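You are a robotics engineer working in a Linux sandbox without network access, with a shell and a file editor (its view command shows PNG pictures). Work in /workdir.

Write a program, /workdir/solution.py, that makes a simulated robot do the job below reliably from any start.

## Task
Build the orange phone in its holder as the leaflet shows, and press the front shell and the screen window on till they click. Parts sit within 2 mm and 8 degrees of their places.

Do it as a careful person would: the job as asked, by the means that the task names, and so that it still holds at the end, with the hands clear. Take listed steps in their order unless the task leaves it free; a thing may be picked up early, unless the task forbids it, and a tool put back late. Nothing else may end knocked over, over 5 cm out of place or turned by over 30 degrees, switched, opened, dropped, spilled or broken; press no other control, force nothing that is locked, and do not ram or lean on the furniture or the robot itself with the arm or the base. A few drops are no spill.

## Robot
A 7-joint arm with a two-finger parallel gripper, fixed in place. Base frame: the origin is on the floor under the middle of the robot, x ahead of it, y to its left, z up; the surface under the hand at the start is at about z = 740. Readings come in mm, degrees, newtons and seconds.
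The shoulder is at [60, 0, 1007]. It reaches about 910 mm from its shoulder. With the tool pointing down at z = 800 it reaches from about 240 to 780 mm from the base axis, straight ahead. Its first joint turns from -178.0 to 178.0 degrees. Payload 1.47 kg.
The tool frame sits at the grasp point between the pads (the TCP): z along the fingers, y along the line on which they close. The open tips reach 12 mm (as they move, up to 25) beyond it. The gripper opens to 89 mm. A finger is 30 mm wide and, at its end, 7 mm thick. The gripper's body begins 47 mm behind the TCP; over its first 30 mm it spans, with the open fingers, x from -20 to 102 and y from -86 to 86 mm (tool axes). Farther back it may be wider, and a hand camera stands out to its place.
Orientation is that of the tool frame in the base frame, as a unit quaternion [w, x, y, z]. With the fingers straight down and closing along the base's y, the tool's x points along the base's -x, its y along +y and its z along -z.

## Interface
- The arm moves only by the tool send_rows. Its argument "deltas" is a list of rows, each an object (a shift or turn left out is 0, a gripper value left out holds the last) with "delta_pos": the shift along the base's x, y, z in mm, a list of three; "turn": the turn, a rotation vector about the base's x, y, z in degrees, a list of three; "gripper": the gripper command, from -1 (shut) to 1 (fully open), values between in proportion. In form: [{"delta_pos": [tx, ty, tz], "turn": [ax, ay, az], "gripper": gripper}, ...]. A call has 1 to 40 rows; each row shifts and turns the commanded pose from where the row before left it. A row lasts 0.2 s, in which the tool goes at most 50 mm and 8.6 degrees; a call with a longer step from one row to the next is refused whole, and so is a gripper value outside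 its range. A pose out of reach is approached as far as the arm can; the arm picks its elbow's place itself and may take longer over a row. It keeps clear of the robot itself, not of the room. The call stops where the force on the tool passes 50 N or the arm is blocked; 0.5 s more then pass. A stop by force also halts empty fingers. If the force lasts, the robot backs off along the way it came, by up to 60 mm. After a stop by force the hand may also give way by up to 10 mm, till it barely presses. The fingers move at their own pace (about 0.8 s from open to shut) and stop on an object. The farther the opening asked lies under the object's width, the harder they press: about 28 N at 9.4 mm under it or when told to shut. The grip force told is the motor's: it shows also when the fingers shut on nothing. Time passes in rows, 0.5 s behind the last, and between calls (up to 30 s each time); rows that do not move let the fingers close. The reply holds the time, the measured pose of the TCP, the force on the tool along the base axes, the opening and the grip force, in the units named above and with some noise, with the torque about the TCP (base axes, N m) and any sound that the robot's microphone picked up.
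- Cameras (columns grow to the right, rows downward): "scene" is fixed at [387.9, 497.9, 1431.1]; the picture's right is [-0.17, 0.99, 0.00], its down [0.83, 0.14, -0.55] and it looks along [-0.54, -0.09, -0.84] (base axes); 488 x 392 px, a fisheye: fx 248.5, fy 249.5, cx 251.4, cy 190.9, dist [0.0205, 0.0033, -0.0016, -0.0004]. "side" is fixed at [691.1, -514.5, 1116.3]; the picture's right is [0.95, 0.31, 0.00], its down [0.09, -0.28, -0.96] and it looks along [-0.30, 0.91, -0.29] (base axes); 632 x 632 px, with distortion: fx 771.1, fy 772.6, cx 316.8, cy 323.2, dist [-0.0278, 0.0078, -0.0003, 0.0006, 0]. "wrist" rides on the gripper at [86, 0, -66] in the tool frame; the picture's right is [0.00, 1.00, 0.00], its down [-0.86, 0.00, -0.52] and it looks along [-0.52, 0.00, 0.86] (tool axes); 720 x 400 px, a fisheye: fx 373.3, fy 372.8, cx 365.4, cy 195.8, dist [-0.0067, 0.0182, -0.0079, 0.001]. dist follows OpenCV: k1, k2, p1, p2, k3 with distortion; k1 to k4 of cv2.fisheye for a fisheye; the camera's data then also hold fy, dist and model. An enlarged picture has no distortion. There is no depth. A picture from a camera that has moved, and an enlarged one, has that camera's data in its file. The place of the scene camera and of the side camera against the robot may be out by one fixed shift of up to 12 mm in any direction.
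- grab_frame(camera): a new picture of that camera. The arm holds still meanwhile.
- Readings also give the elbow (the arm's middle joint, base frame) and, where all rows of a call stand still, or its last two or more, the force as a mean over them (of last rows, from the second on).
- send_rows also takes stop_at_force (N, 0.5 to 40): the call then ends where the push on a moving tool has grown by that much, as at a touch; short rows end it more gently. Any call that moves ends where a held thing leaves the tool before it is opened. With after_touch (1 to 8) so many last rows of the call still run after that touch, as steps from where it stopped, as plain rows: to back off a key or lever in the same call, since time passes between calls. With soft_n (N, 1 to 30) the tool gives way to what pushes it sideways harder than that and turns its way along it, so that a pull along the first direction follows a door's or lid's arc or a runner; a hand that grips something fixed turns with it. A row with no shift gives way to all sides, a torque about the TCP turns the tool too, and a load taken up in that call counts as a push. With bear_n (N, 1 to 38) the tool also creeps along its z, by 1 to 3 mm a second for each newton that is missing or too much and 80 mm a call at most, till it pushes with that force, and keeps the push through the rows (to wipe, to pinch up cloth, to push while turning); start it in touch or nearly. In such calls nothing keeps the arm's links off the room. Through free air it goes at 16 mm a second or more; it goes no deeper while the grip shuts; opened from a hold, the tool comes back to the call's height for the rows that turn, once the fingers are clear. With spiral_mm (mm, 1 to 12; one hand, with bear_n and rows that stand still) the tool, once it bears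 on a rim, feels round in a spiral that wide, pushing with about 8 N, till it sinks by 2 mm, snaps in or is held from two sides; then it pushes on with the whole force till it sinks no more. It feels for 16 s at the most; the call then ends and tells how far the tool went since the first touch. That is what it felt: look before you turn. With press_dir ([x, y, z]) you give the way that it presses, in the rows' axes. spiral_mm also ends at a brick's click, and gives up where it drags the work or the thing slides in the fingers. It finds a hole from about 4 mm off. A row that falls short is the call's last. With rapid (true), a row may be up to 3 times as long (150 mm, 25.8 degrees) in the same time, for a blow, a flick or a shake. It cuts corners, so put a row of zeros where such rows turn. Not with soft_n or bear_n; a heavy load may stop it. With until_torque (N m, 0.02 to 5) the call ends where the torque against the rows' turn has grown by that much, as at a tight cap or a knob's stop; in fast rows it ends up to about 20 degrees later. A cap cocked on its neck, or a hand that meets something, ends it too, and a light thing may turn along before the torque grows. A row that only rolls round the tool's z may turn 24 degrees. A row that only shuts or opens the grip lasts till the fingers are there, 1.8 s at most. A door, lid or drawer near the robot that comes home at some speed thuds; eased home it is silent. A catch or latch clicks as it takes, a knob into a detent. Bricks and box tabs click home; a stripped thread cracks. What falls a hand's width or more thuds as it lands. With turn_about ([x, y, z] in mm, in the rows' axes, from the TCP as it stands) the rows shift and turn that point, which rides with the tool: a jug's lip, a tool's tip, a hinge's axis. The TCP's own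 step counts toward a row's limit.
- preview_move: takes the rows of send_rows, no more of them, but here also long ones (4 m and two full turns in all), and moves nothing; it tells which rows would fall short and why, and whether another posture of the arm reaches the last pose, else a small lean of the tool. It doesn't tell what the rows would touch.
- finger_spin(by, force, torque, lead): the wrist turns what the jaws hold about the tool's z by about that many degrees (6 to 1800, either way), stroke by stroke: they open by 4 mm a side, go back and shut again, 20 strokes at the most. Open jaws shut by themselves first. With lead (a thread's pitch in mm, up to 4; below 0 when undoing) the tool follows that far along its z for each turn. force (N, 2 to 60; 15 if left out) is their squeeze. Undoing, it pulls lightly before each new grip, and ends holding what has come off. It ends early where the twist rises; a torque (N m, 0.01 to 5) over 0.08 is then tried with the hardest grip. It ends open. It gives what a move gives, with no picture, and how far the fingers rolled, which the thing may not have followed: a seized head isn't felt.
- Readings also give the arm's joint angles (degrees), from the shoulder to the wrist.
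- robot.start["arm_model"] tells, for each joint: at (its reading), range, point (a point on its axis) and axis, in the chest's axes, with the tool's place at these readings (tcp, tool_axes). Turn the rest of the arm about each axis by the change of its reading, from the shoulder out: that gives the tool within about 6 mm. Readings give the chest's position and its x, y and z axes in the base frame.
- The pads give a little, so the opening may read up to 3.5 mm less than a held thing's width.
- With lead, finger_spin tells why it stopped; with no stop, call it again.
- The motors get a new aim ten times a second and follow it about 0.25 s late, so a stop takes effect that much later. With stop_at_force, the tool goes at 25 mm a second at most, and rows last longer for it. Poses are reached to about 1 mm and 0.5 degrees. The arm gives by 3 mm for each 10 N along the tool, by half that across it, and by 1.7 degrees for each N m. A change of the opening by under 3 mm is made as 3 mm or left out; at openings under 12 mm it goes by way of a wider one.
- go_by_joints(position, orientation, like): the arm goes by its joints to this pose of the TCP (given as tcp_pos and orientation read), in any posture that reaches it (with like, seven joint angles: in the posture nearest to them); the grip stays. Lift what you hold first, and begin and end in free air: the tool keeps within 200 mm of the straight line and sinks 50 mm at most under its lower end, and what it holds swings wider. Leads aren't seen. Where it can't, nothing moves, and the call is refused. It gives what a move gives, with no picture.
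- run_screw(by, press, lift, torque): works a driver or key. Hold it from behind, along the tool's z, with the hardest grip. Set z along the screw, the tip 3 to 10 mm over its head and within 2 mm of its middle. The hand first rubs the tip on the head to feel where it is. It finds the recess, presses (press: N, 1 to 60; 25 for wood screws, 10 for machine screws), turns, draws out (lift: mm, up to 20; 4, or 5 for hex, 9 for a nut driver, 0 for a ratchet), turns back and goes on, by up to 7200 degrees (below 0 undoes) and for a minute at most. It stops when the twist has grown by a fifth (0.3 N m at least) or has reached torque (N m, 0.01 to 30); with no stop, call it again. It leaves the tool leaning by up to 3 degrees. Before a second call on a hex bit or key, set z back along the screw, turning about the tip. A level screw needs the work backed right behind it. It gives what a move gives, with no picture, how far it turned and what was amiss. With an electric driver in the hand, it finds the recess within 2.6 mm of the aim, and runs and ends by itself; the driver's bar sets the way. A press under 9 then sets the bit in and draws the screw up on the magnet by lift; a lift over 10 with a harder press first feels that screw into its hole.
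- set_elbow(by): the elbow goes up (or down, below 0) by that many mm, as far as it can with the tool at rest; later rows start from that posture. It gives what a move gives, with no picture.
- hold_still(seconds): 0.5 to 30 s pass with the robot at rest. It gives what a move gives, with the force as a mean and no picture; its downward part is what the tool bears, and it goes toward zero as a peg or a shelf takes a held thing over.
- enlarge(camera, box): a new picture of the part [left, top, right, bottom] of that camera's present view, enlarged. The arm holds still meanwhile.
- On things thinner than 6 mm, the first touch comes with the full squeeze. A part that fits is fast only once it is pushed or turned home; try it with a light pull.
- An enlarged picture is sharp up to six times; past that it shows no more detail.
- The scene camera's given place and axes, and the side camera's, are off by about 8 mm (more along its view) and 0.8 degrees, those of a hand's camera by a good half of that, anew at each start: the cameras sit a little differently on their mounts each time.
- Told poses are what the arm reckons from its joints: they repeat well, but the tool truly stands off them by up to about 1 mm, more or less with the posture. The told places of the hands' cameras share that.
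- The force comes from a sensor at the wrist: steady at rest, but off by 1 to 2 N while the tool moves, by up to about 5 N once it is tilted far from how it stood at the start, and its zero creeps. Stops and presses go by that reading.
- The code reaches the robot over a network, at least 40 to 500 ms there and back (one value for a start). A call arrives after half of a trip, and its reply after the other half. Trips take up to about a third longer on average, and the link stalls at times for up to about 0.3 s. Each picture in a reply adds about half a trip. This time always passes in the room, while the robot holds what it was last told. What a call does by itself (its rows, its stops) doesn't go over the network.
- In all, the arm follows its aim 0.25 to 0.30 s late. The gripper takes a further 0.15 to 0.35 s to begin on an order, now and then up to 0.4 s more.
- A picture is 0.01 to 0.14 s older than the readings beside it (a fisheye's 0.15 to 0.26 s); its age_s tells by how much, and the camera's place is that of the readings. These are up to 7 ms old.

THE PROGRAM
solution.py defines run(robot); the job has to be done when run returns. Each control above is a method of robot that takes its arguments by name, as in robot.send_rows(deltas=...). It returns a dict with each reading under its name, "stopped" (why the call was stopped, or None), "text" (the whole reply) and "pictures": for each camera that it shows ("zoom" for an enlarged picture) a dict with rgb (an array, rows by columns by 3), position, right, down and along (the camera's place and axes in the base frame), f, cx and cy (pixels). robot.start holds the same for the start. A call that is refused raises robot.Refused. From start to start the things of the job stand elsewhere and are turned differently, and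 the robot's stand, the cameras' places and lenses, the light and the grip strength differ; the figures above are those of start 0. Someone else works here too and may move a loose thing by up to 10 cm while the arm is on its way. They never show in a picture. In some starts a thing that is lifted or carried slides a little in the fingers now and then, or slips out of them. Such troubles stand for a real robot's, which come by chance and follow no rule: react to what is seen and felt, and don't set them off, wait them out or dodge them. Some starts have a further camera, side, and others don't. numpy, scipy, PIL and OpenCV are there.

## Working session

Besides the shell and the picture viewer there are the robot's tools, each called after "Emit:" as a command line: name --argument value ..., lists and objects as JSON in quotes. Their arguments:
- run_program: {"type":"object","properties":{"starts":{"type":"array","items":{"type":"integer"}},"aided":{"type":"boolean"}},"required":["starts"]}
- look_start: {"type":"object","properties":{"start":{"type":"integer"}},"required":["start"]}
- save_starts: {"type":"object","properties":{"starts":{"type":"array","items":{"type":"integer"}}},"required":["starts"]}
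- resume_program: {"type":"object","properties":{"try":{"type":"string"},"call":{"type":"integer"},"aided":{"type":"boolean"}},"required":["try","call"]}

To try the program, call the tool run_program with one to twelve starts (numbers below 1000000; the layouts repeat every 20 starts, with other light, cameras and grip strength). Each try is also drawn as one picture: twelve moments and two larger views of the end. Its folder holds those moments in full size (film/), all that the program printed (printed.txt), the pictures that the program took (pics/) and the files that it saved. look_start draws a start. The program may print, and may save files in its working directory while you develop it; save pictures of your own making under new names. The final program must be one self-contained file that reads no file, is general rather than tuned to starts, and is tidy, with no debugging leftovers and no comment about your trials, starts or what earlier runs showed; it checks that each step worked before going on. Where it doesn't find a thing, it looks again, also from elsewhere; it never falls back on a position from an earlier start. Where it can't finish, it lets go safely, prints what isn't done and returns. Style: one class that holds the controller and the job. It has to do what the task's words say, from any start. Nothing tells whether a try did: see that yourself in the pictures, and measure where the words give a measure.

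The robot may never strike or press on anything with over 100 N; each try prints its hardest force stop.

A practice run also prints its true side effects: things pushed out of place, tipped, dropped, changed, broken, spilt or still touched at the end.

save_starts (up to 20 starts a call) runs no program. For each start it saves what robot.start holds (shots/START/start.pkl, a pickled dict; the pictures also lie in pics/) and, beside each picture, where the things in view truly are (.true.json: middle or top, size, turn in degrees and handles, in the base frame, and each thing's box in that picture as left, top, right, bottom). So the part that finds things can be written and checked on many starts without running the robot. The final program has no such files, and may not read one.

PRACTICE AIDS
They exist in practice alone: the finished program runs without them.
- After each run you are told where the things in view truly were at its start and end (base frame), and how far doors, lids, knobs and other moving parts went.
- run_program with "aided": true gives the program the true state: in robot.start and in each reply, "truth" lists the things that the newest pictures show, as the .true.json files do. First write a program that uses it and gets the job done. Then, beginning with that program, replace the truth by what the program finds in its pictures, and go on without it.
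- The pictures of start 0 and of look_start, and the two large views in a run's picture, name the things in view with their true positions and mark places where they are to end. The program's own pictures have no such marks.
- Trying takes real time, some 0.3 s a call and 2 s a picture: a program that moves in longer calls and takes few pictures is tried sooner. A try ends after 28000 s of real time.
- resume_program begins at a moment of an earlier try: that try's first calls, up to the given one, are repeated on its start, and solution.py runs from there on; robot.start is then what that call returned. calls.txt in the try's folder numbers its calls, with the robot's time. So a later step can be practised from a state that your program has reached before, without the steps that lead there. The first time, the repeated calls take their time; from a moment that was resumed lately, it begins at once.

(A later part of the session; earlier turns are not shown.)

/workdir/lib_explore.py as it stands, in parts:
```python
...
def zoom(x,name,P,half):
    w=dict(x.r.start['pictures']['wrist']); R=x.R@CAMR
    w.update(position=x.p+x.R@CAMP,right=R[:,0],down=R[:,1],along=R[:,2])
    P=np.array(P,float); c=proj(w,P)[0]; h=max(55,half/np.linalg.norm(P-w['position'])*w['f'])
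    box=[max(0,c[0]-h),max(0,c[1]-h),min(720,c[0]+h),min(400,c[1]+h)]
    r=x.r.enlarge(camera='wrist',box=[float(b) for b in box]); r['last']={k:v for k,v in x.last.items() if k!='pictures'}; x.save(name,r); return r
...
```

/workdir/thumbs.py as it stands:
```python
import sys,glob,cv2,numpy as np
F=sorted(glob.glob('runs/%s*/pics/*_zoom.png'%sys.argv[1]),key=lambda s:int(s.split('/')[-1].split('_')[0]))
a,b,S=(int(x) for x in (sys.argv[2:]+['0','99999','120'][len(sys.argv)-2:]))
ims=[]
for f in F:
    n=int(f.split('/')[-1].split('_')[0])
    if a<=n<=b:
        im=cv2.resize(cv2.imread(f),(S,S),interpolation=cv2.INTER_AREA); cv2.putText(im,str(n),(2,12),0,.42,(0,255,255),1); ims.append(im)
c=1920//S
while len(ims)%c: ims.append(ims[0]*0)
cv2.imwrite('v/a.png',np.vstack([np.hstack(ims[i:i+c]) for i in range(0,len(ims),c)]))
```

Emit:
resume_program --try "045_start1340" --call 293

```text
start 1340: the program ran to its end; ended at 601 s after 5 calls; force stops 0; side effects: none; picture: runs/046_start1340/film.png
truly, at the start (base frame, mm): rear housing middle [343.0, 436.0, 752.0], turned -47.0 degrees; phone cell middle [580.0, 249.0, 756.0], turned -44.0 degrees; ringer middle [626.0, 210.0, 756.0], turned -44.0 degrees; vibrator motor middle [491.0, 152.0, 756.0], turned -44.0 degrees; rear camera middle [534.0, 110.0, 756.0], turned -44.0 degrees; torch diode middle [456.0, 117.0, 756.0], turned -44.0 degrees; torch diode middle [499.0, 75.0, 756.0], turned -44.0 degrees; earphone connector middle [574.0, 66.0, 756.0], turned -44.0 degrees; aerial strip middle [547.0, 176.0, 756.0], turned -44.0 degrees; charging connector middle [540.0, 31.0, 756.0], turned -44.0 degrees; mouthpiece capsule middle [421.0, 81.0, 756.0], turned -44.0 degrees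; main board middle [648.0, 138.0, 754.0], turned -44.0 degrees; phone screen middle [251.0, 350.0, 755.0], turned -47.0 degrees; earpiece middle [464.0, 39.0, 755.0], turned -44.0 degrees; call key strip middle [261.0, 232.0, 757.0], turned -47.0 degrees; number pad middle [195.0, 297.0, 757.0], turned -47.0 degrees
truly, at the end (base frame, mm): rear housing middle [462.0, 265.0, 756.0], turned -45.0 degrees; phone cell middle [452.0, 254.0, 755.0], turned -45.0 degrees; ringer middle [474.0, 293.0, 755.0], turned -46.0 degrees; vibrator motor middle [493.0, 272.0, 755.0], turned -45.0 degrees; rear camera middle [497.0, 296.0, 755.0], turned -45.0 degrees; torch diode middle [497.0, 315.0, 755.0], turned -45.0 degrees; torch diode middle [512.0, 299.0, 755.0], turned -45.0 degrees; earphone connector middle [482.0, 311.0, 755.0], turned -45.0 degrees; aerial strip middle [547.0, 176.0, 756.0], turned -44.0 degrees; charging connector middle [540.0, 31.0, 756.0], turned -44.0 degrees; mouthpiece capsule middle [421.0, 81.0, 756.0], turned -44.0 degrees; main board middle [648.0, 138.0, 754.0], turned -44.0 degrees; phone screen middle [251.0, 350.0, 755.0], turned -47.0 degrees; earpiece middle [464.0, 39.0, 755.0], turned -44.0 degrees; call key strip middle [261.0, 232.0, 757.0], turned -47.0 degrees; number pad middle [195.0, 297.0, 757.0], turned -47.0 degrees
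start [509.4, 296.8, 784.0] [0.4, -0.4, 2.2] [0.03, 0.12, -0.04] 8.8 27.8 None None
open [509.3, 297.0, 784.4] [0.6, 0.4, 1.8] [0.05, 0.14, -0.04] 14.0 0.1 None None
rise [510.0, 297.5, 802.1] [0.6, -0.2, 0.7] [0.05, 0.12, -0.04] 14.0 0.0 None None
```

Emit:
resume_program --try "045_start1350" --call 258

```text
start 1350: the program ran to its end; ended at 638 s after 5 calls; force stops 0; side effects: none; picture: runs/047_start1350/film.png
truly, at the start (base frame, mm): rear housing middle [524.0, 483.0, 752.0], turned -47.0 degrees; phone cell middle [782.0, 282.0, 756.0], turned -45.0 degrees; ringer middle [827.0, 243.0, 756.0], turned -45.0 degrees; vibrator motor middle [691.0, 187.0, 756.0], turned -45.0 degrees; rear camera middle [734.0, 144.0, 756.0], turned -45.0 degrees; torch diode middle [656.0, 151.0, 756.0], turned -45.0 degrees; torch diode middle [698.0, 109.0, 756.0], turned -45.0 degrees; earphone connector middle [773.0, 99.0, 756.0], turned -45.0 degrees; aerial strip middle [748.0, 209.0, 756.0], turned -45.0 degrees; charging connector middle [739.0, 65.0, 756.0], turned -45.0 degrees; mouthpiece capsule middle [620.0, 116.0, 756.0], turned -45.0 degrees; main board middle [848.0, 171.0, 754.0], turned -45.0 degrees; phone screen middle [431.0, 397.0, 755.0], turned -47.0 degrees; earpiece middle [663.0, 74.0, 755.0], turned -45.0 degrees; call key strip middle [439.0, 279.0, 757.0], turned -47.0 degrees; number pad middle [375.0, 345.0, 757.0], turned -47.0 degrees
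truly, at the end (base frame, mm): rear housing middle [639.0, 300.0, 756.0], turned -45.0 degrees; phone cell middle [629.0, 290.0, 755.0], turned -45.0 degrees; ringer middle [650.0, 328.0, 755.0], turned -46.0 degrees; vibrator motor middle [669.0, 308.0, 755.0], turned -44.0 degrees; rear camera middle [674.0, 332.0, 755.0], turned -44.0 degrees; torch diode middle [673.0, 350.0, 755.0], turned -45.0 degrees; torch diode middle [698.0, 109.0, 756.0], turned -45.0 degrees; earphone connector middle [660.0, 347.0, 755.0], turned -45.0 degrees; aerial strip middle [748.0, 209.0, 756.0], turned -45.0 degrees; charging connector middle [739.0, 65.0, 756.0], turned -45.0 degrees; mouthpiece capsule middle [621.0, 116.0, 756.0], turned -45.0 degrees; main board middle [848.0, 171.0, 754.0], turned -45.0 degrees; phone screen middle [431.0, 397.0, 755.0], turned -47.0 degrees; earpiece middle [663.0, 74.0, 755.0], turned -45.0 degrees; call key strip middle [439.0, 279.0, 757.0], turned -47.0 degrees; number pad middle [375.0, 345.0, 757.0], turned -47.0 degrees
start [670.5, 348.4, 784.4] [0.7, 0.6, 0.4] [-0.05, 0.06, -0.05] 8.8 28.0 None None
open [670.5, 348.3, 784.6] [0.5, 0.5, 1.0] [-0.06, 0.08, -0.05] 14.0 0.0 None None
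rise [670.0, 348.4, 801.7] [0.4, 0.7, -0.1] [-0.09, 0.04, -0.07] 14.0 0.1 None None
```

```bash
cd /workdir; cat > solution.py <<'E'
def run(robot):
    r=robot.start; print(r['text'][:600])
    robot.enlarge(camera='wrist',box=[265,180,465,380])
E
tail -8 runs/046_start1340/calls.txt; sed -n 288,297p runs/045_start1340/calls.txt
```

```text
291 594.4 s send_rows
292 596.3 s send_rows
293 598.3 s send_rows
294 598.4 s enlarge
295 599.7 s send_rows
296 599.7 s enlarge
297 601.2 s send_rows
298 601.3 s enlarge
288 589.2 s enlarge
289 590.8 s send_rows
290 592.6 s send_rows
291 594.4 s send_rows
292 596.3 s send_rows
293 598.3 s send_rows
294 599.5 s send_rows
295 601.0 s send_rows
296 606.8 s send_rows
297 606.9 s enlarge
```

Emit:
resume_program --try "045_start1340" --call 295

```text
start 1340: the program ran to its end; ended at 601 s after 1 calls; force stops 0; side effects: none; picture: runs/048_start1340/film.png
truly, at the start (base frame, mm): rear housing middle [343.0, 436.0, 752.0], turned -47.0 degrees; phone cell middle [580.0, 249.0, 756.0], turned -44.0 degrees; ringer middle [626.0, 210.0, 756.0], turned -44.0 degrees; vibrator motor middle [491.0, 152.0, 756.0], turned -44.0 degrees; rear camera middle [534.0, 110.0, 756.0], turned -44.0 degrees; torch diode middle [456.0, 117.0, 756.0], turned -44.0 degrees; torch diode middle [499.0, 75.0, 756.0], turned -44.0 degrees; earphone connector middle [574.0, 66.0, 756.0], turned -44.0 degrees; aerial strip middle [547.0, 176.0, 756.0], turned -44.0 degrees; charging connector middle [540.0, 31.0, 756.0], turned -44.0 degrees; mouthpiece capsule middle [421.0, 81.0, 756.0], turned -44.0 degrees; main board middle [648.0, 138.0, 754.0], turned -44.0 degrees; phone screen middle [251.0, 350.0, 755.0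], turned -47.0 degrees; earpiece middle [464.0, 39.0, 755.0], turned -44.0 degrees; call key strip middle [261.0, 232.0, 757.0], turned -47.0 degrees; number pad middle [195.0, 297.0, 757.0], turned -47.0 degrees
truly, at the end (base frame, mm): rear housing middle [462.0, 265.0, 756.0], turned -45.0 degrees; phone cell middle [453.0, 254.0, 755.0], turned -45.0 degrees; ringer middle [474.0, 293.0, 755.0], turned -46.0 degrees; vibrator motor middle [493.0, 272.0, 755.0], turned -45.0 degrees; rear camera middle [497.0, 296.0, 755.0], turned -45.0 degrees; torch diode middle [497.0, 315.0, 755.0], turned -45.0 degrees; torch diode middle [547.0, 275.0, 743.0], turned -155.0 degrees; earphone connector middle [482.0, 312.0, 755.0], turned -45.0 degrees; aerial strip middle [547.0, 176.0, 756.0], turned -44.0 degrees; charging connector middle [540.0, 31.0, 756.0], turned -44.0 degrees; mouthpiece capsule middle [421.0, 81.0, 756.0], turned -44.0 degrees; main board middle [648.0, 138.0, 754.0], turned -44.0 degrees; phone screen middle [251.0, 350.0, 755.0], turned -47.0 degrees; earpiece middle [464.0, 39.0, 755.0], turned -44.0 degrees; call key strip middle [261.0, 232.0, 757.0], turned -47.0 degrees; number pad middle [195.0, 297.0, 757.0], turned -47.0 degrees
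clock: 601.0
tcp_pos: [510.4, 297.0, 802.2]
orientation: [0.047, 0.886, -0.382, 0.258]
contact_force: [0.5, -0.1, 1.0]
torque: [0.05, 0.12, -0.04]
opening: 14.0
grip_force: 0.0
joint angles: [-13.9, 50.0, 68.4, 114.1, -84.6, 75.1, 140.6]
elbow: [302.0, -9.9, 1180.2]
joints allow a turn about the tool's z of: [30.0, -310.0]
chest position: [-0.1, -0.0, 1007.0]
chest axes: [[1.0, 0.0, 0.0], [0.0, 1.0, 0.0], [0.0, 0.0, 1.0]]
```

Emit:
resume_program --try "045_start1350" --call 260

```text
start 1350: the program ran to its end; ended at 637 s after 1 calls; force stops 0; side effects: none; picture: runs/049_start1350/film.png
truly, at the start (base frame, mm): rear housing middle [524.0, 483.0, 752.0], turned -47.0 degrees; phone cell middle [782.0, 282.0, 756.0], turned -45.0 degrees; ringer middle [827.0, 243.0, 756.0], turned -45.0 degrees; vibrator motor middle [691.0, 187.0, 756.0], turned -45.0 degrees; rear camera middle [734.0, 144.0, 756.0], turned -45.0 degrees; torch diode middle [656.0, 151.0, 756.0], turned -45.0 degrees; torch diode middle [698.0, 109.0, 756.0], turned -45.0 degrees; earphone connector middle [773.0, 99.0, 756.0], turned -45.0 degrees; aerial strip middle [748.0, 209.0, 756.0], turned -45.0 degrees; charging connector middle [739.0, 65.0, 756.0], turned -45.0 degrees; mouthpiece capsule middle [620.0, 116.0, 756.0], turned -45.0 degrees; main board middle [848.0, 171.0, 754.0], turned -45.0 degrees; phone screen middle [431.0, 397.0, 755.0], turned -47.0 degrees; earpiece middle [663.0, 74.0, 755.0], turned -45.0 degrees; call key strip middle [439.0, 279.0, 757.0], turned -47.0 degrees; number pad middle [375.0, 345.0, 757.0], turned -47.0 degrees
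truly, at the end (base frame, mm): rear housing middle [639.0, 300.0, 756.0], turned -45.0 degrees; phone cell middle [629.0, 290.0, 755.0], turned -45.0 degrees; ringer middle [651.0, 328.0, 755.0], turned -46.0 degrees; vibrator motor middle [669.0, 308.0, 755.0], turned -45.0 degrees; rear camera middle [674.0, 332.0, 755.0], turned -45.0 degrees; torch diode middle [690.0, 335.0, 757.0], turned -78.0 degrees; torch diode middle [698.0, 109.0, 756.0], turned -45.0 degrees; earphone connector middle [659.0, 347.0, 755.0], turned -45.0 degrees; aerial strip middle [748.0, 209.0, 756.0], turned -45.0 degrees; charging connector middle [739.0, 65.0, 756.0], turned -45.0 degrees; mouthpiece capsule middle [621.0, 116.0, 756.0], turned -45.0 degrees; main board middle [848.0, 171.0, 754.0], turned -45.0 degrees; phone screen middle [431.0, 397.0, 755.0], turned -47.0 degrees; earpiece middle [663.0, 74.0, 755.0], turned -45.0 degrees; call key strip middle [439.0, 279.0, 757.0], turned -47.0 degrees; number pad middle [375.0, 345.0, 757.0], turned -47.0 degrees
clock: 635.6
tcp_pos: [670.5, 348.2, 802.2]
orientation: [0.051, 0.885, -0.384, 0.259]
contact_force: [0.5, 0.5, 0.0]
torque: [-0.07, 0.06, -0.06]
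opening: 14.0
grip_force: 0.0
joint angles: [10.0, 62.2, 48.1, 70.5, -78.3, 72.1, 118.6]
elbow: [323.9, 85.9, 1113.1]
joints allow a turn about the tool's z of: [60.0, -290.0]
chest position: [0.0, -0.1, 1007.1]
chest axes: [[1.0, 0.0, 0.0], [0.0, 1.0, 0.0], [0.0, 0.0, 1.0]]
```

Emit:
resume_program --try "045_start1340" --call 294

```text
start 1340: the program ran to its end; ended at 600 s after 1 calls; force stops 0; side effects: ph housing is still touched; picture: runs/050_start1340/film.png
truly, at the start (base frame, mm): rear housing middle [343.0, 436.0, 752.0], turned -47.0 degrees; phone cell middle [580.0, 249.0, 756.0], turned -44.0 degrees; ringer middle [626.0, 210.0, 756.0], turned -44.0 degrees; vibrator motor middle [491.0, 152.0, 756.0], turned -44.0 degrees; rear camera middle [534.0, 110.0, 756.0], turned -44.0 degrees; torch diode middle [456.0, 117.0, 756.0], turned -44.0 degrees; torch diode middle [499.0, 75.0, 756.0], turned -44.0 degrees; earphone connector middle [574.0, 66.0, 756.0], turned -44.0 degrees; aerial strip middle [547.0, 176.0, 756.0], turned -44.0 degrees; charging connector middle [540.0, 31.0, 756.0], turned -44.0 degrees; mouthpiece capsule middle [421.0, 81.0, 756.0], turned -44.0 degrees; main board middle [648.0, 138.0, 754.0], turned -44.0 degrees; phone screen middle [251.0, 350.0, 755.0], turned -47.0 degrees; earpiece middle [464.0, 39.0, 755.0], turned -44.0 degrees; call key strip middle [261.0, 232.0, 757.0], turned -47.0 degrees; number pad middle [195.0, 297.0, 757.0], turned -47.0 degrees
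truly, at the end (base frame, mm): rear housing middle [462.0, 265.0, 756.0], turned -45.0 degrees; phone cell middle [453.0, 254.0, 755.0], turned -45.0 degrees; ringer middle [474.0, 293.0, 755.0], turned -46.0 degrees; vibrator motor middle [493.0, 272.0, 755.0], turned -45.0 degrees; rear camera middle [497.0, 296.0, 755.0], turned -45.0 degrees; torch diode middle [497.0, 315.0, 755.0], turned -45.0 degrees; torch diode middle [547.0, 275.0, 743.0], turned -155.0 degrees; earphone connector middle [482.0, 312.0, 755.0], turned -45.0 degrees; aerial strip middle [547.0, 176.0, 756.0], turned -44.0 degrees; charging connector middle [540.0, 31.0, 756.0], turned -44.0 degrees; mouthpiece capsule middle [421.0, 81.0, 756.0], turned -44.0 degrees; main board middle [648.0, 138.0, 754.0], turned -44.0 degrees; phone screen middle [251.0, 350.0, 755.0], turned -47.0 degrees; earpiece middle [464.0, 39.0, 755.0], turned -44.0 degrees; call key strip middle [261.0, 232.0, 757.0], turned -47.0 degrees; number pad middle [195.0, 297.0, 757.0], turned -47.0 degrees
clock: 599.5
tcp_pos: [509.3, 297.0, 784.3]
orientation: [0.048, 0.886, -0.382, 0.258]
contact_force: [0.4, 0.2, 1.6]
mean force: [0.47, 0.18, 1.6]
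torque: [0.04, 0.1, -0.03]
opening: 14.0
grip_force: 0.1
joint angles: [-12.9, 51.9, 66.7, 114.1, -86.7, 74.7, 142.1]
elbow: [308.0, -6.9, 1170.9]
joints allow a turn about the tool's z of: [30.0, -310.0]
chest position: [-0.1, -0.0, 1007.0]
chest axes: [[1.0, 0.0, 0.0], [0.0, 1.0, 0.0], [0.0, 0.0, 1.0]]
```

```bash
cd /workdir; python - <<'E'
import cv2,numpy as np,glob
F=sorted(glob.glob('runs/046_*/pics/*zoom.png'))+sorted(glob.glob('runs/050_*/pics/*zoom.png'))+sorted(glob.glob('runs/047_*/pics/*zoom.png'))+sorted(glob.glob('runs/049_*/pics/*zoom.png'))
print(F)
ims=[cv2.resize(cv2.imread(f),(470,470)) for f in F]
ims=[np.clip(255*(i/255.)**.6,0,255).astype(np.uint8) for i in ims]
cv2.imwrite('v/a.png',np.vstack([np.hstack(ims[:4]),np.hstack(ims[4:8])]))
E
```

```text
['runs/046_start1340/pics/334_zoom.png', 'runs/046_start1340/pics/336_zoom.png', 'runs/046_start1340/pics/338_zoom.png', 'runs/050_start1340/pics/336_zoom.png', 'runs/047_start1350/pics/300_zoom.png', 'runs/047_start1350/pics/302_zoom.png', 'runs/047_start1350/pics/304_zoom.png', 'runs/049_start1350/pics/303_zoom.png']
```

View /workdir/v/a.png

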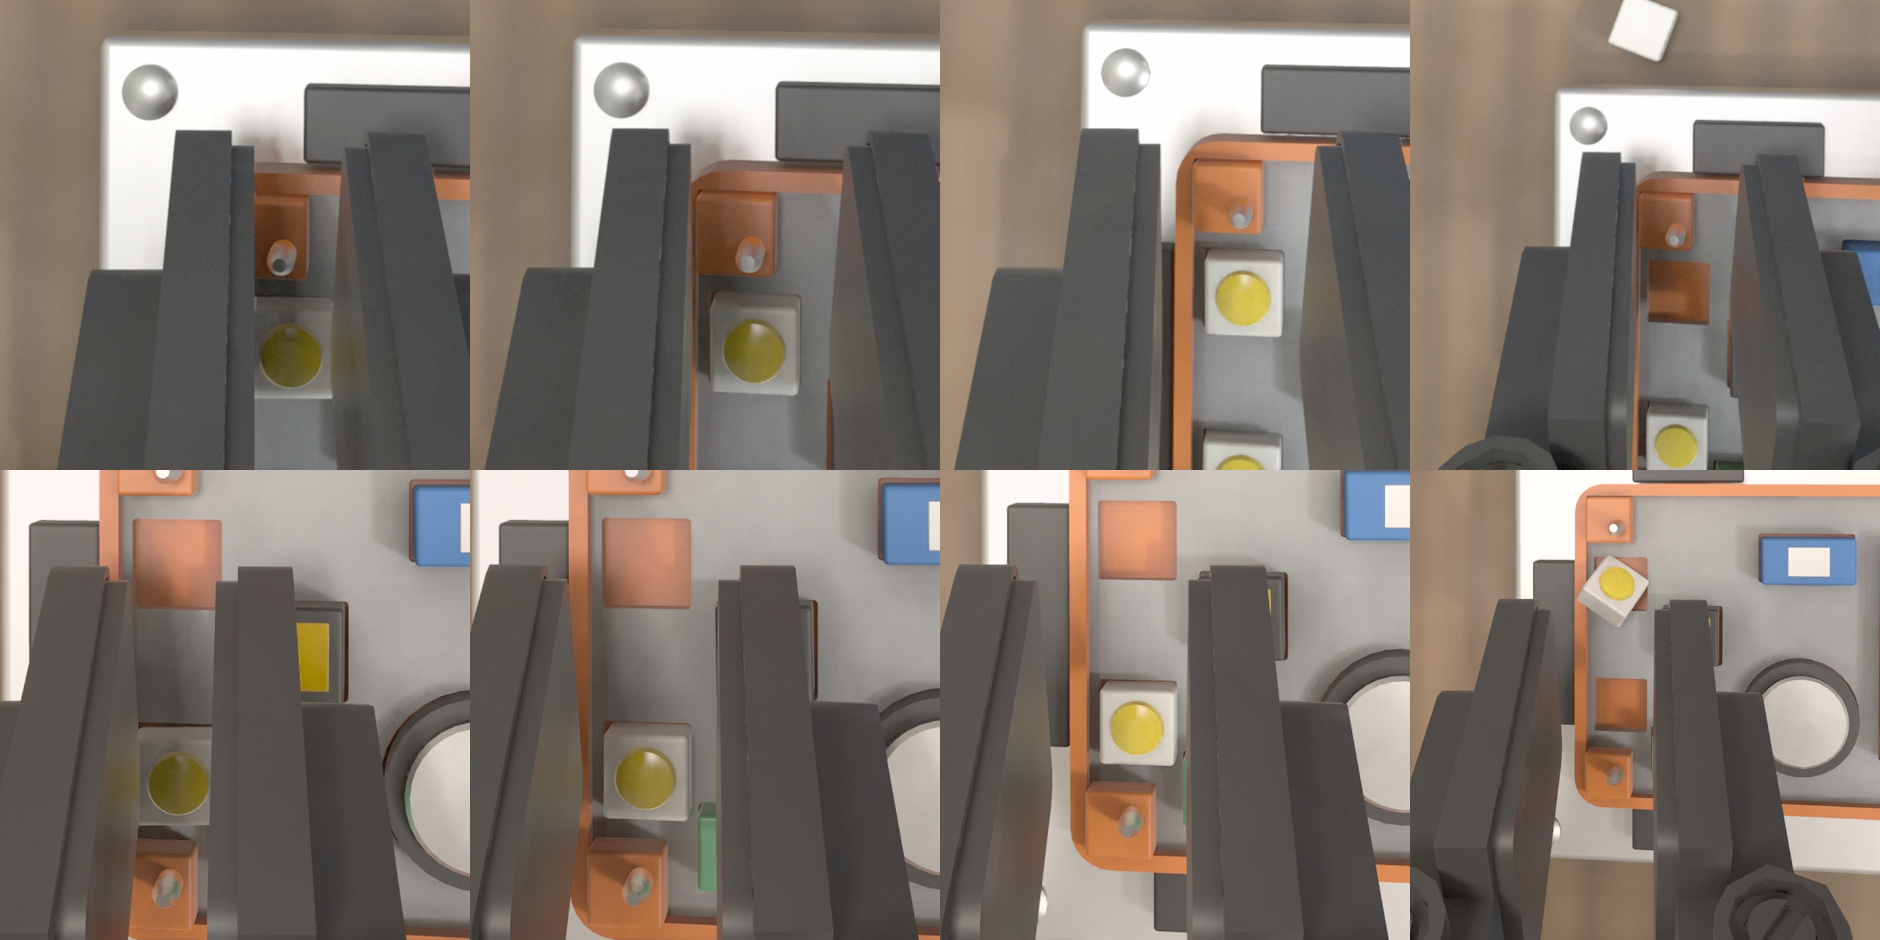

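```bash
cd /workdir; cat > solution.py <<'E'
import time,numpy as np
def run(robot):
    O=[]
    for i in range(200):
        robot.send_rows(deltas=[{'gripper':14.3/44.5-1}])
        r=robot.send_rows(deltas=[{'gripper':-1}]); O.append(r['opening'])
        if not 7<r['opening']<10: break
    print(i,O[:5],O[-5:],r['contact_force'])
    robot.enlarge(camera='wrist',box=[265,180,465,380])
E
python - <<'E'
import glob,re,collections
n=collections.Counter();bad=collections.defaultdict(list)
for f in sorted(glob.glob('runs/0[234]*/log.txt')):
    if f<'runs/024': continue
    s=open(f).read()
    for blk in s.split('ASSEMBLE ')[1:]:
        name=blk.split('\n')[0]; blk=blk.split('RECOVER')[0]
        if '   insert True' in blk:
            n[name]+=1
            if '   check False' in blk: bad[name].append(f[5:-8])
for k in n: print(k,n[k],bad[k])
E
```

```text
housing 149 []
cell 80 ['025_start96']
motor 70 ['025_start96']
ringer 86 ['025_start96']
earphone connector 66 ['025_start96']
camera 68 ['025_start96']
left diode 61 ['025_start96']
right diode 62 []
mouthpiece 59 ['025_start96']
charging connector 64 ['025_start96']
aerial 65 ['025_start96', '025_start99']
board 116 ['025_start86', '025_start96', '030_start1077', '030_start1077', '030_start1077', '030_start1077']
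earpiece 57 []
screen 61 ['030_start1077']
number pad 57 ['029_start1064']
call keys 57 ['033_start1148']
shell 79 []
window 72 ['025_start93', '032_start1125']
```

Emit:
resume_program --try "045_start1340" --call 293

```text
start 1340: the program ran to its end; ended at 601 s after 3 calls; force stops 0; side effects: ph housing is still touched; picture: runs/051_start1340/film.png
truly, at the start (base frame, mm): rear housing middle [343.0, 436.0, 752.0], turned -47.0 degrees; phone cell middle [580.0, 249.0, 756.0], turned -44.0 degrees; ringer middle [626.0, 210.0, 756.0], turned -44.0 degrees; vibrator motor middle [491.0, 152.0, 756.0], turned -44.0 degrees; rear camera middle [534.0, 110.0, 756.0], turned -44.0 degrees; torch diode middle [456.0, 117.0, 756.0], turned -44.0 degrees; torch diode middle [499.0, 75.0, 756.0], turned -44.0 degrees; earphone connector middle [574.0, 66.0, 756.0], turned -44.0 degrees; aerial strip middle [547.0, 176.0, 756.0], turned -44.0 degrees; charging connector middle [540.0, 31.0, 756.0], turned -44.0 degrees; mouthpiece capsule middle [421.0, 81.0, 756.0], turned -44.0 degrees; main board middle [648.0, 138.0, 754.0], turned -44.0 degrees; phone screen middle [251.0, 350.0, 755.0], turned -47.0 degrees; earpiece middle [464.0, 39.0, 755.0], turned -44.0 degrees; call key strip middle [261.0, 232.0, 757.0], turned -47.0 degrees; number pad middle [195.0, 297.0, 757.0], turned -47.0 degrees
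truly, at the end (base frame, mm): rear housing middle [462.0, 264.0, 756.0], turned -45.0 degrees; phone cell middle [452.0, 254.0, 755.0], turned -45.0 degrees; ringer middle [474.0, 292.0, 755.0], turned -46.0 degrees; vibrator motor middle [492.0, 272.0, 755.0], turned -45.0 degrees; rear camera middle [497.0, 296.0, 755.0], turned -45.0 degrees; torch diode middle [547.0, 275.0, 743.0], turned -155.0 degrees; earphone connector middle [482.0, 311.0, 755.0], turned -45.0 degrees; aerial strip middle [547.0, 176.0, 756.0], turned -44.0 degrees; charging connector middle [540.0, 31.0, 756.0], turned -44.0 degrees; mouthpiece capsule middle [421.0, 81.0, 756.0], turned -44.0 degrees; main board middle [648.0, 138.0, 754.0], turned -44.0 degrees; phone screen middle [251.0, 350.0, 755.0], turned -47.0 degrees; earpiece middle [464.0, 39.0, 755.0], turned -44.0 degrees; call key strip middle [261.0, 232.0, 757.0], turned -47.0 degrees; number pad middle [195.0, 297.0, 757.0], turned -47.0 degrees; front shell middle [406.0, 370.0, 751.0], turned -47.0 degrees
0 [0.0] [0.0] [0.2, -0.4, 3.0]
```

```bash
cd /workdir; sed -i "s/    O=\[\]/    O=[]; robot.enlarge(camera='wrist',box=[295,210,435,350])/" solution.py; cat solution.py
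```

```text
import time,numpy as np
def run(robot):
    O=[]; robot.enlarge(camera='wrist',box=[295,210,435,350])
    for i in range(200):
        robot.send_rows(deltas=[{'gripper':14.3/44.5-1}])
        r=robot.send_rows(deltas=[{'gripper':-1}]); O.append(r['opening'])
        if not 7<r['opening']<10: break
    print(i,O[:5],O[-5:],r['contact_force'])
    robot.enlarge(camera='wrist',box=[265,180,465,380])
```

Emit:
resume_program --try "045_start1340" --call 293

```text
start 1340: the program ran to its end; ended at 609 s after 10 calls; force stops 0; side effects: ph lamp1 is still touched; picture: runs/052_start1340/film.png
truly, at the start (base frame, mm): rear housing middle [343.0, 436.0, 752.0], turned -47.0 degrees; phone cell middle [580.0, 249.0, 756.0], turned -44.0 degrees; ringer middle [626.0, 210.0, 756.0], turned -44.0 degrees; vibrator motor middle [491.0, 152.0, 756.0], turned -44.0 degrees; rear camera middle [534.0, 110.0, 756.0], turned -44.0 degrees; torch diode middle [456.0, 117.0, 756.0], turned -44.0 degrees; torch diode middle [499.0, 75.0, 756.0], turned -44.0 degrees; earphone connector middle [574.0, 66.0, 756.0], turned -44.0 degrees; aerial strip middle [547.0, 176.0, 756.0], turned -44.0 degrees; charging connector middle [540.0, 31.0, 756.0], turned -44.0 degrees; mouthpiece capsule middle [421.0, 81.0, 756.0], turned -44.0 degrees; main board middle [648.0, 138.0, 754.0], turned -44.0 degrees; phone screen middle [251.0, 350.0, 755.0], turned -47.0 degrees; earpiece middle [464.0, 39.0, 755.0], turned -44.0 degrees; call key strip middle [261.0, 232.0, 757.0], turned -47.0 degrees; number pad middle [195.0, 297.0, 757.0], turned -47.0 degrees
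truly, at the end (base frame, mm): rear housing middle [462.0, 265.0, 756.0], turned -45.0 degrees; phone cell middle [452.0, 254.0, 755.0], turned -45.0 degrees; ringer middle [473.0, 293.0, 755.0], turned -46.0 degrees; vibrator motor middle [493.0, 272.0, 755.0], turned -45.0 degrees; rear camera middle [497.0, 297.0, 755.0], turned -45.0 degrees; torch diode middle [497.0, 315.0, 755.0], turned -45.0 degrees; torch diode middle [513.0, 300.0, 755.0], turned -46.0 degrees; earphone connector middle [483.0, 311.0, 755.0], turned -45.0 degrees; aerial strip middle [547.0, 176.0, 756.0], turned -44.0 degrees; charging connector middle [540.0, 31.0, 756.0], turned -44.0 degrees; mouthpiece capsule middle [421.0, 81.0, 756.0], turned -44.0 degrees; main board middle [648.0, 138.0, 754.0], turned -44.0 degrees; phone screen middle [251.0, 350.0, 755.0], turned -47.0 degrees; earpiece middle [464.0, 39.0, 755.0], turned -44.0 degrees; call key strip middle [261.0, 232.0, 757.0], turned -47.0 degrees; number pad middle [195.0, 297.0, 757.0], turned -47.0 degrees
3 [7.2, 7.2, 8.8, 6.8] [7.2, 7.2, 8.8, 6.8] [0.0, -0.6, 3.3]
```

```bash
cd /workdir; cp src/final_045.py solution.py; cmp solution.py runs/045_start1340/solution.py && echo same; python thumbs.py 045_start1350 540 665 190; cp v/a.png v/b.png; python thumbs.py 045_start1341 640 800 160
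```

```text
same
```

View /workdir/v/b.png

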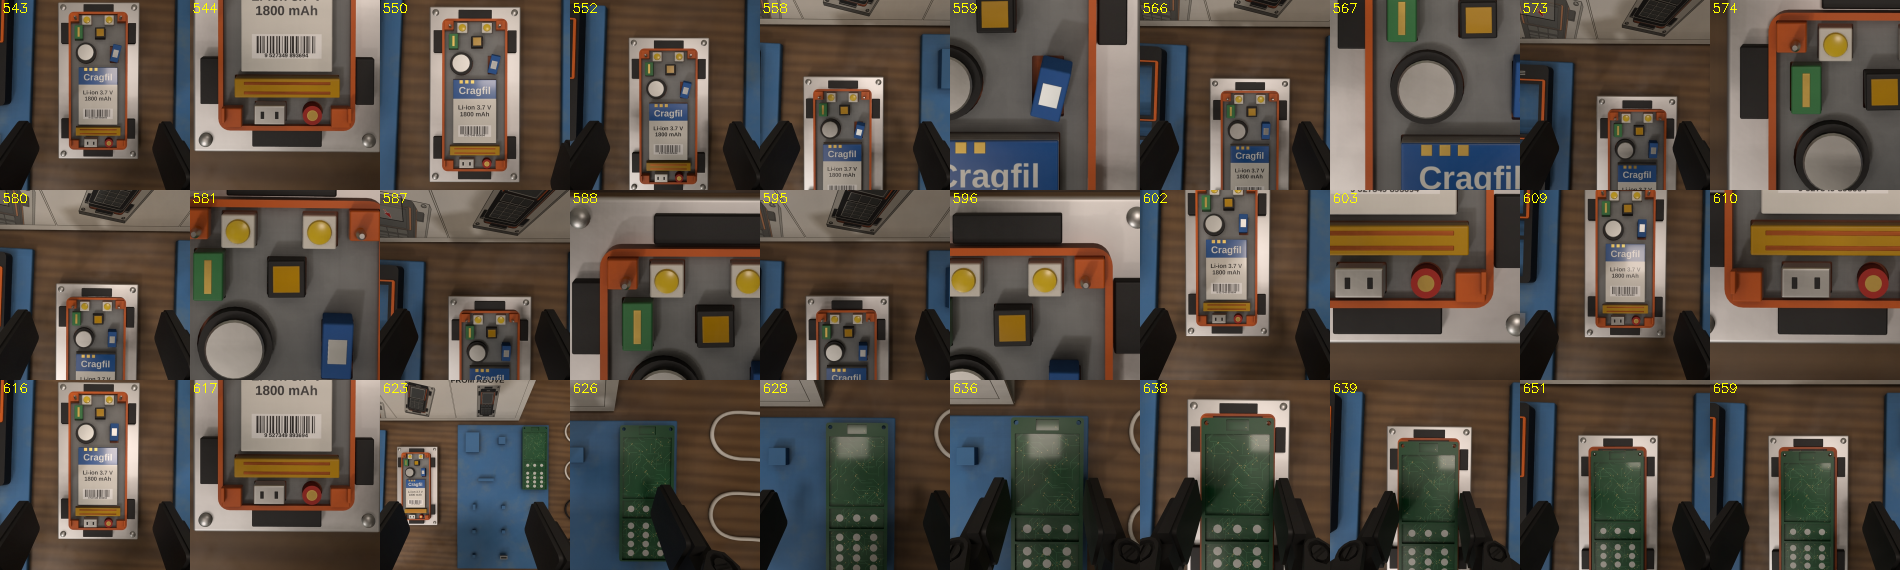

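View /workdir/v/a.png

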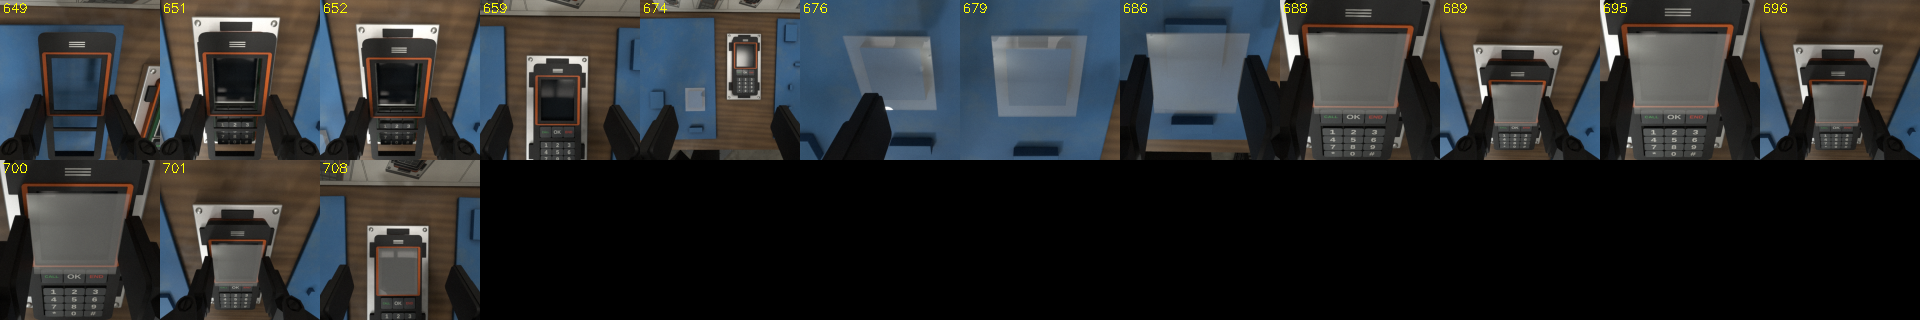

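```bash
cd /workdir; python thumbs.py 045_start1350 650 730 190; cp v/a.png v/b.png; python thumbs.py 045_start1341 575 645 160; python - <<'E'
import cv2,numpy as np
a,b=cv2.imread('/workdir/v/a.png'),cv2.imread('/workdir/v/b.png')
w=max(a.shape[1],b.shape[1]); p=lambda i:np.pad(i,((0,0),(0,w-i.shape[1]),(0,0)))
cv2.imwrite('/workdir/v/c.png',np.vstack([p(a),p(b)]))
E
```

```text
(no output)
```

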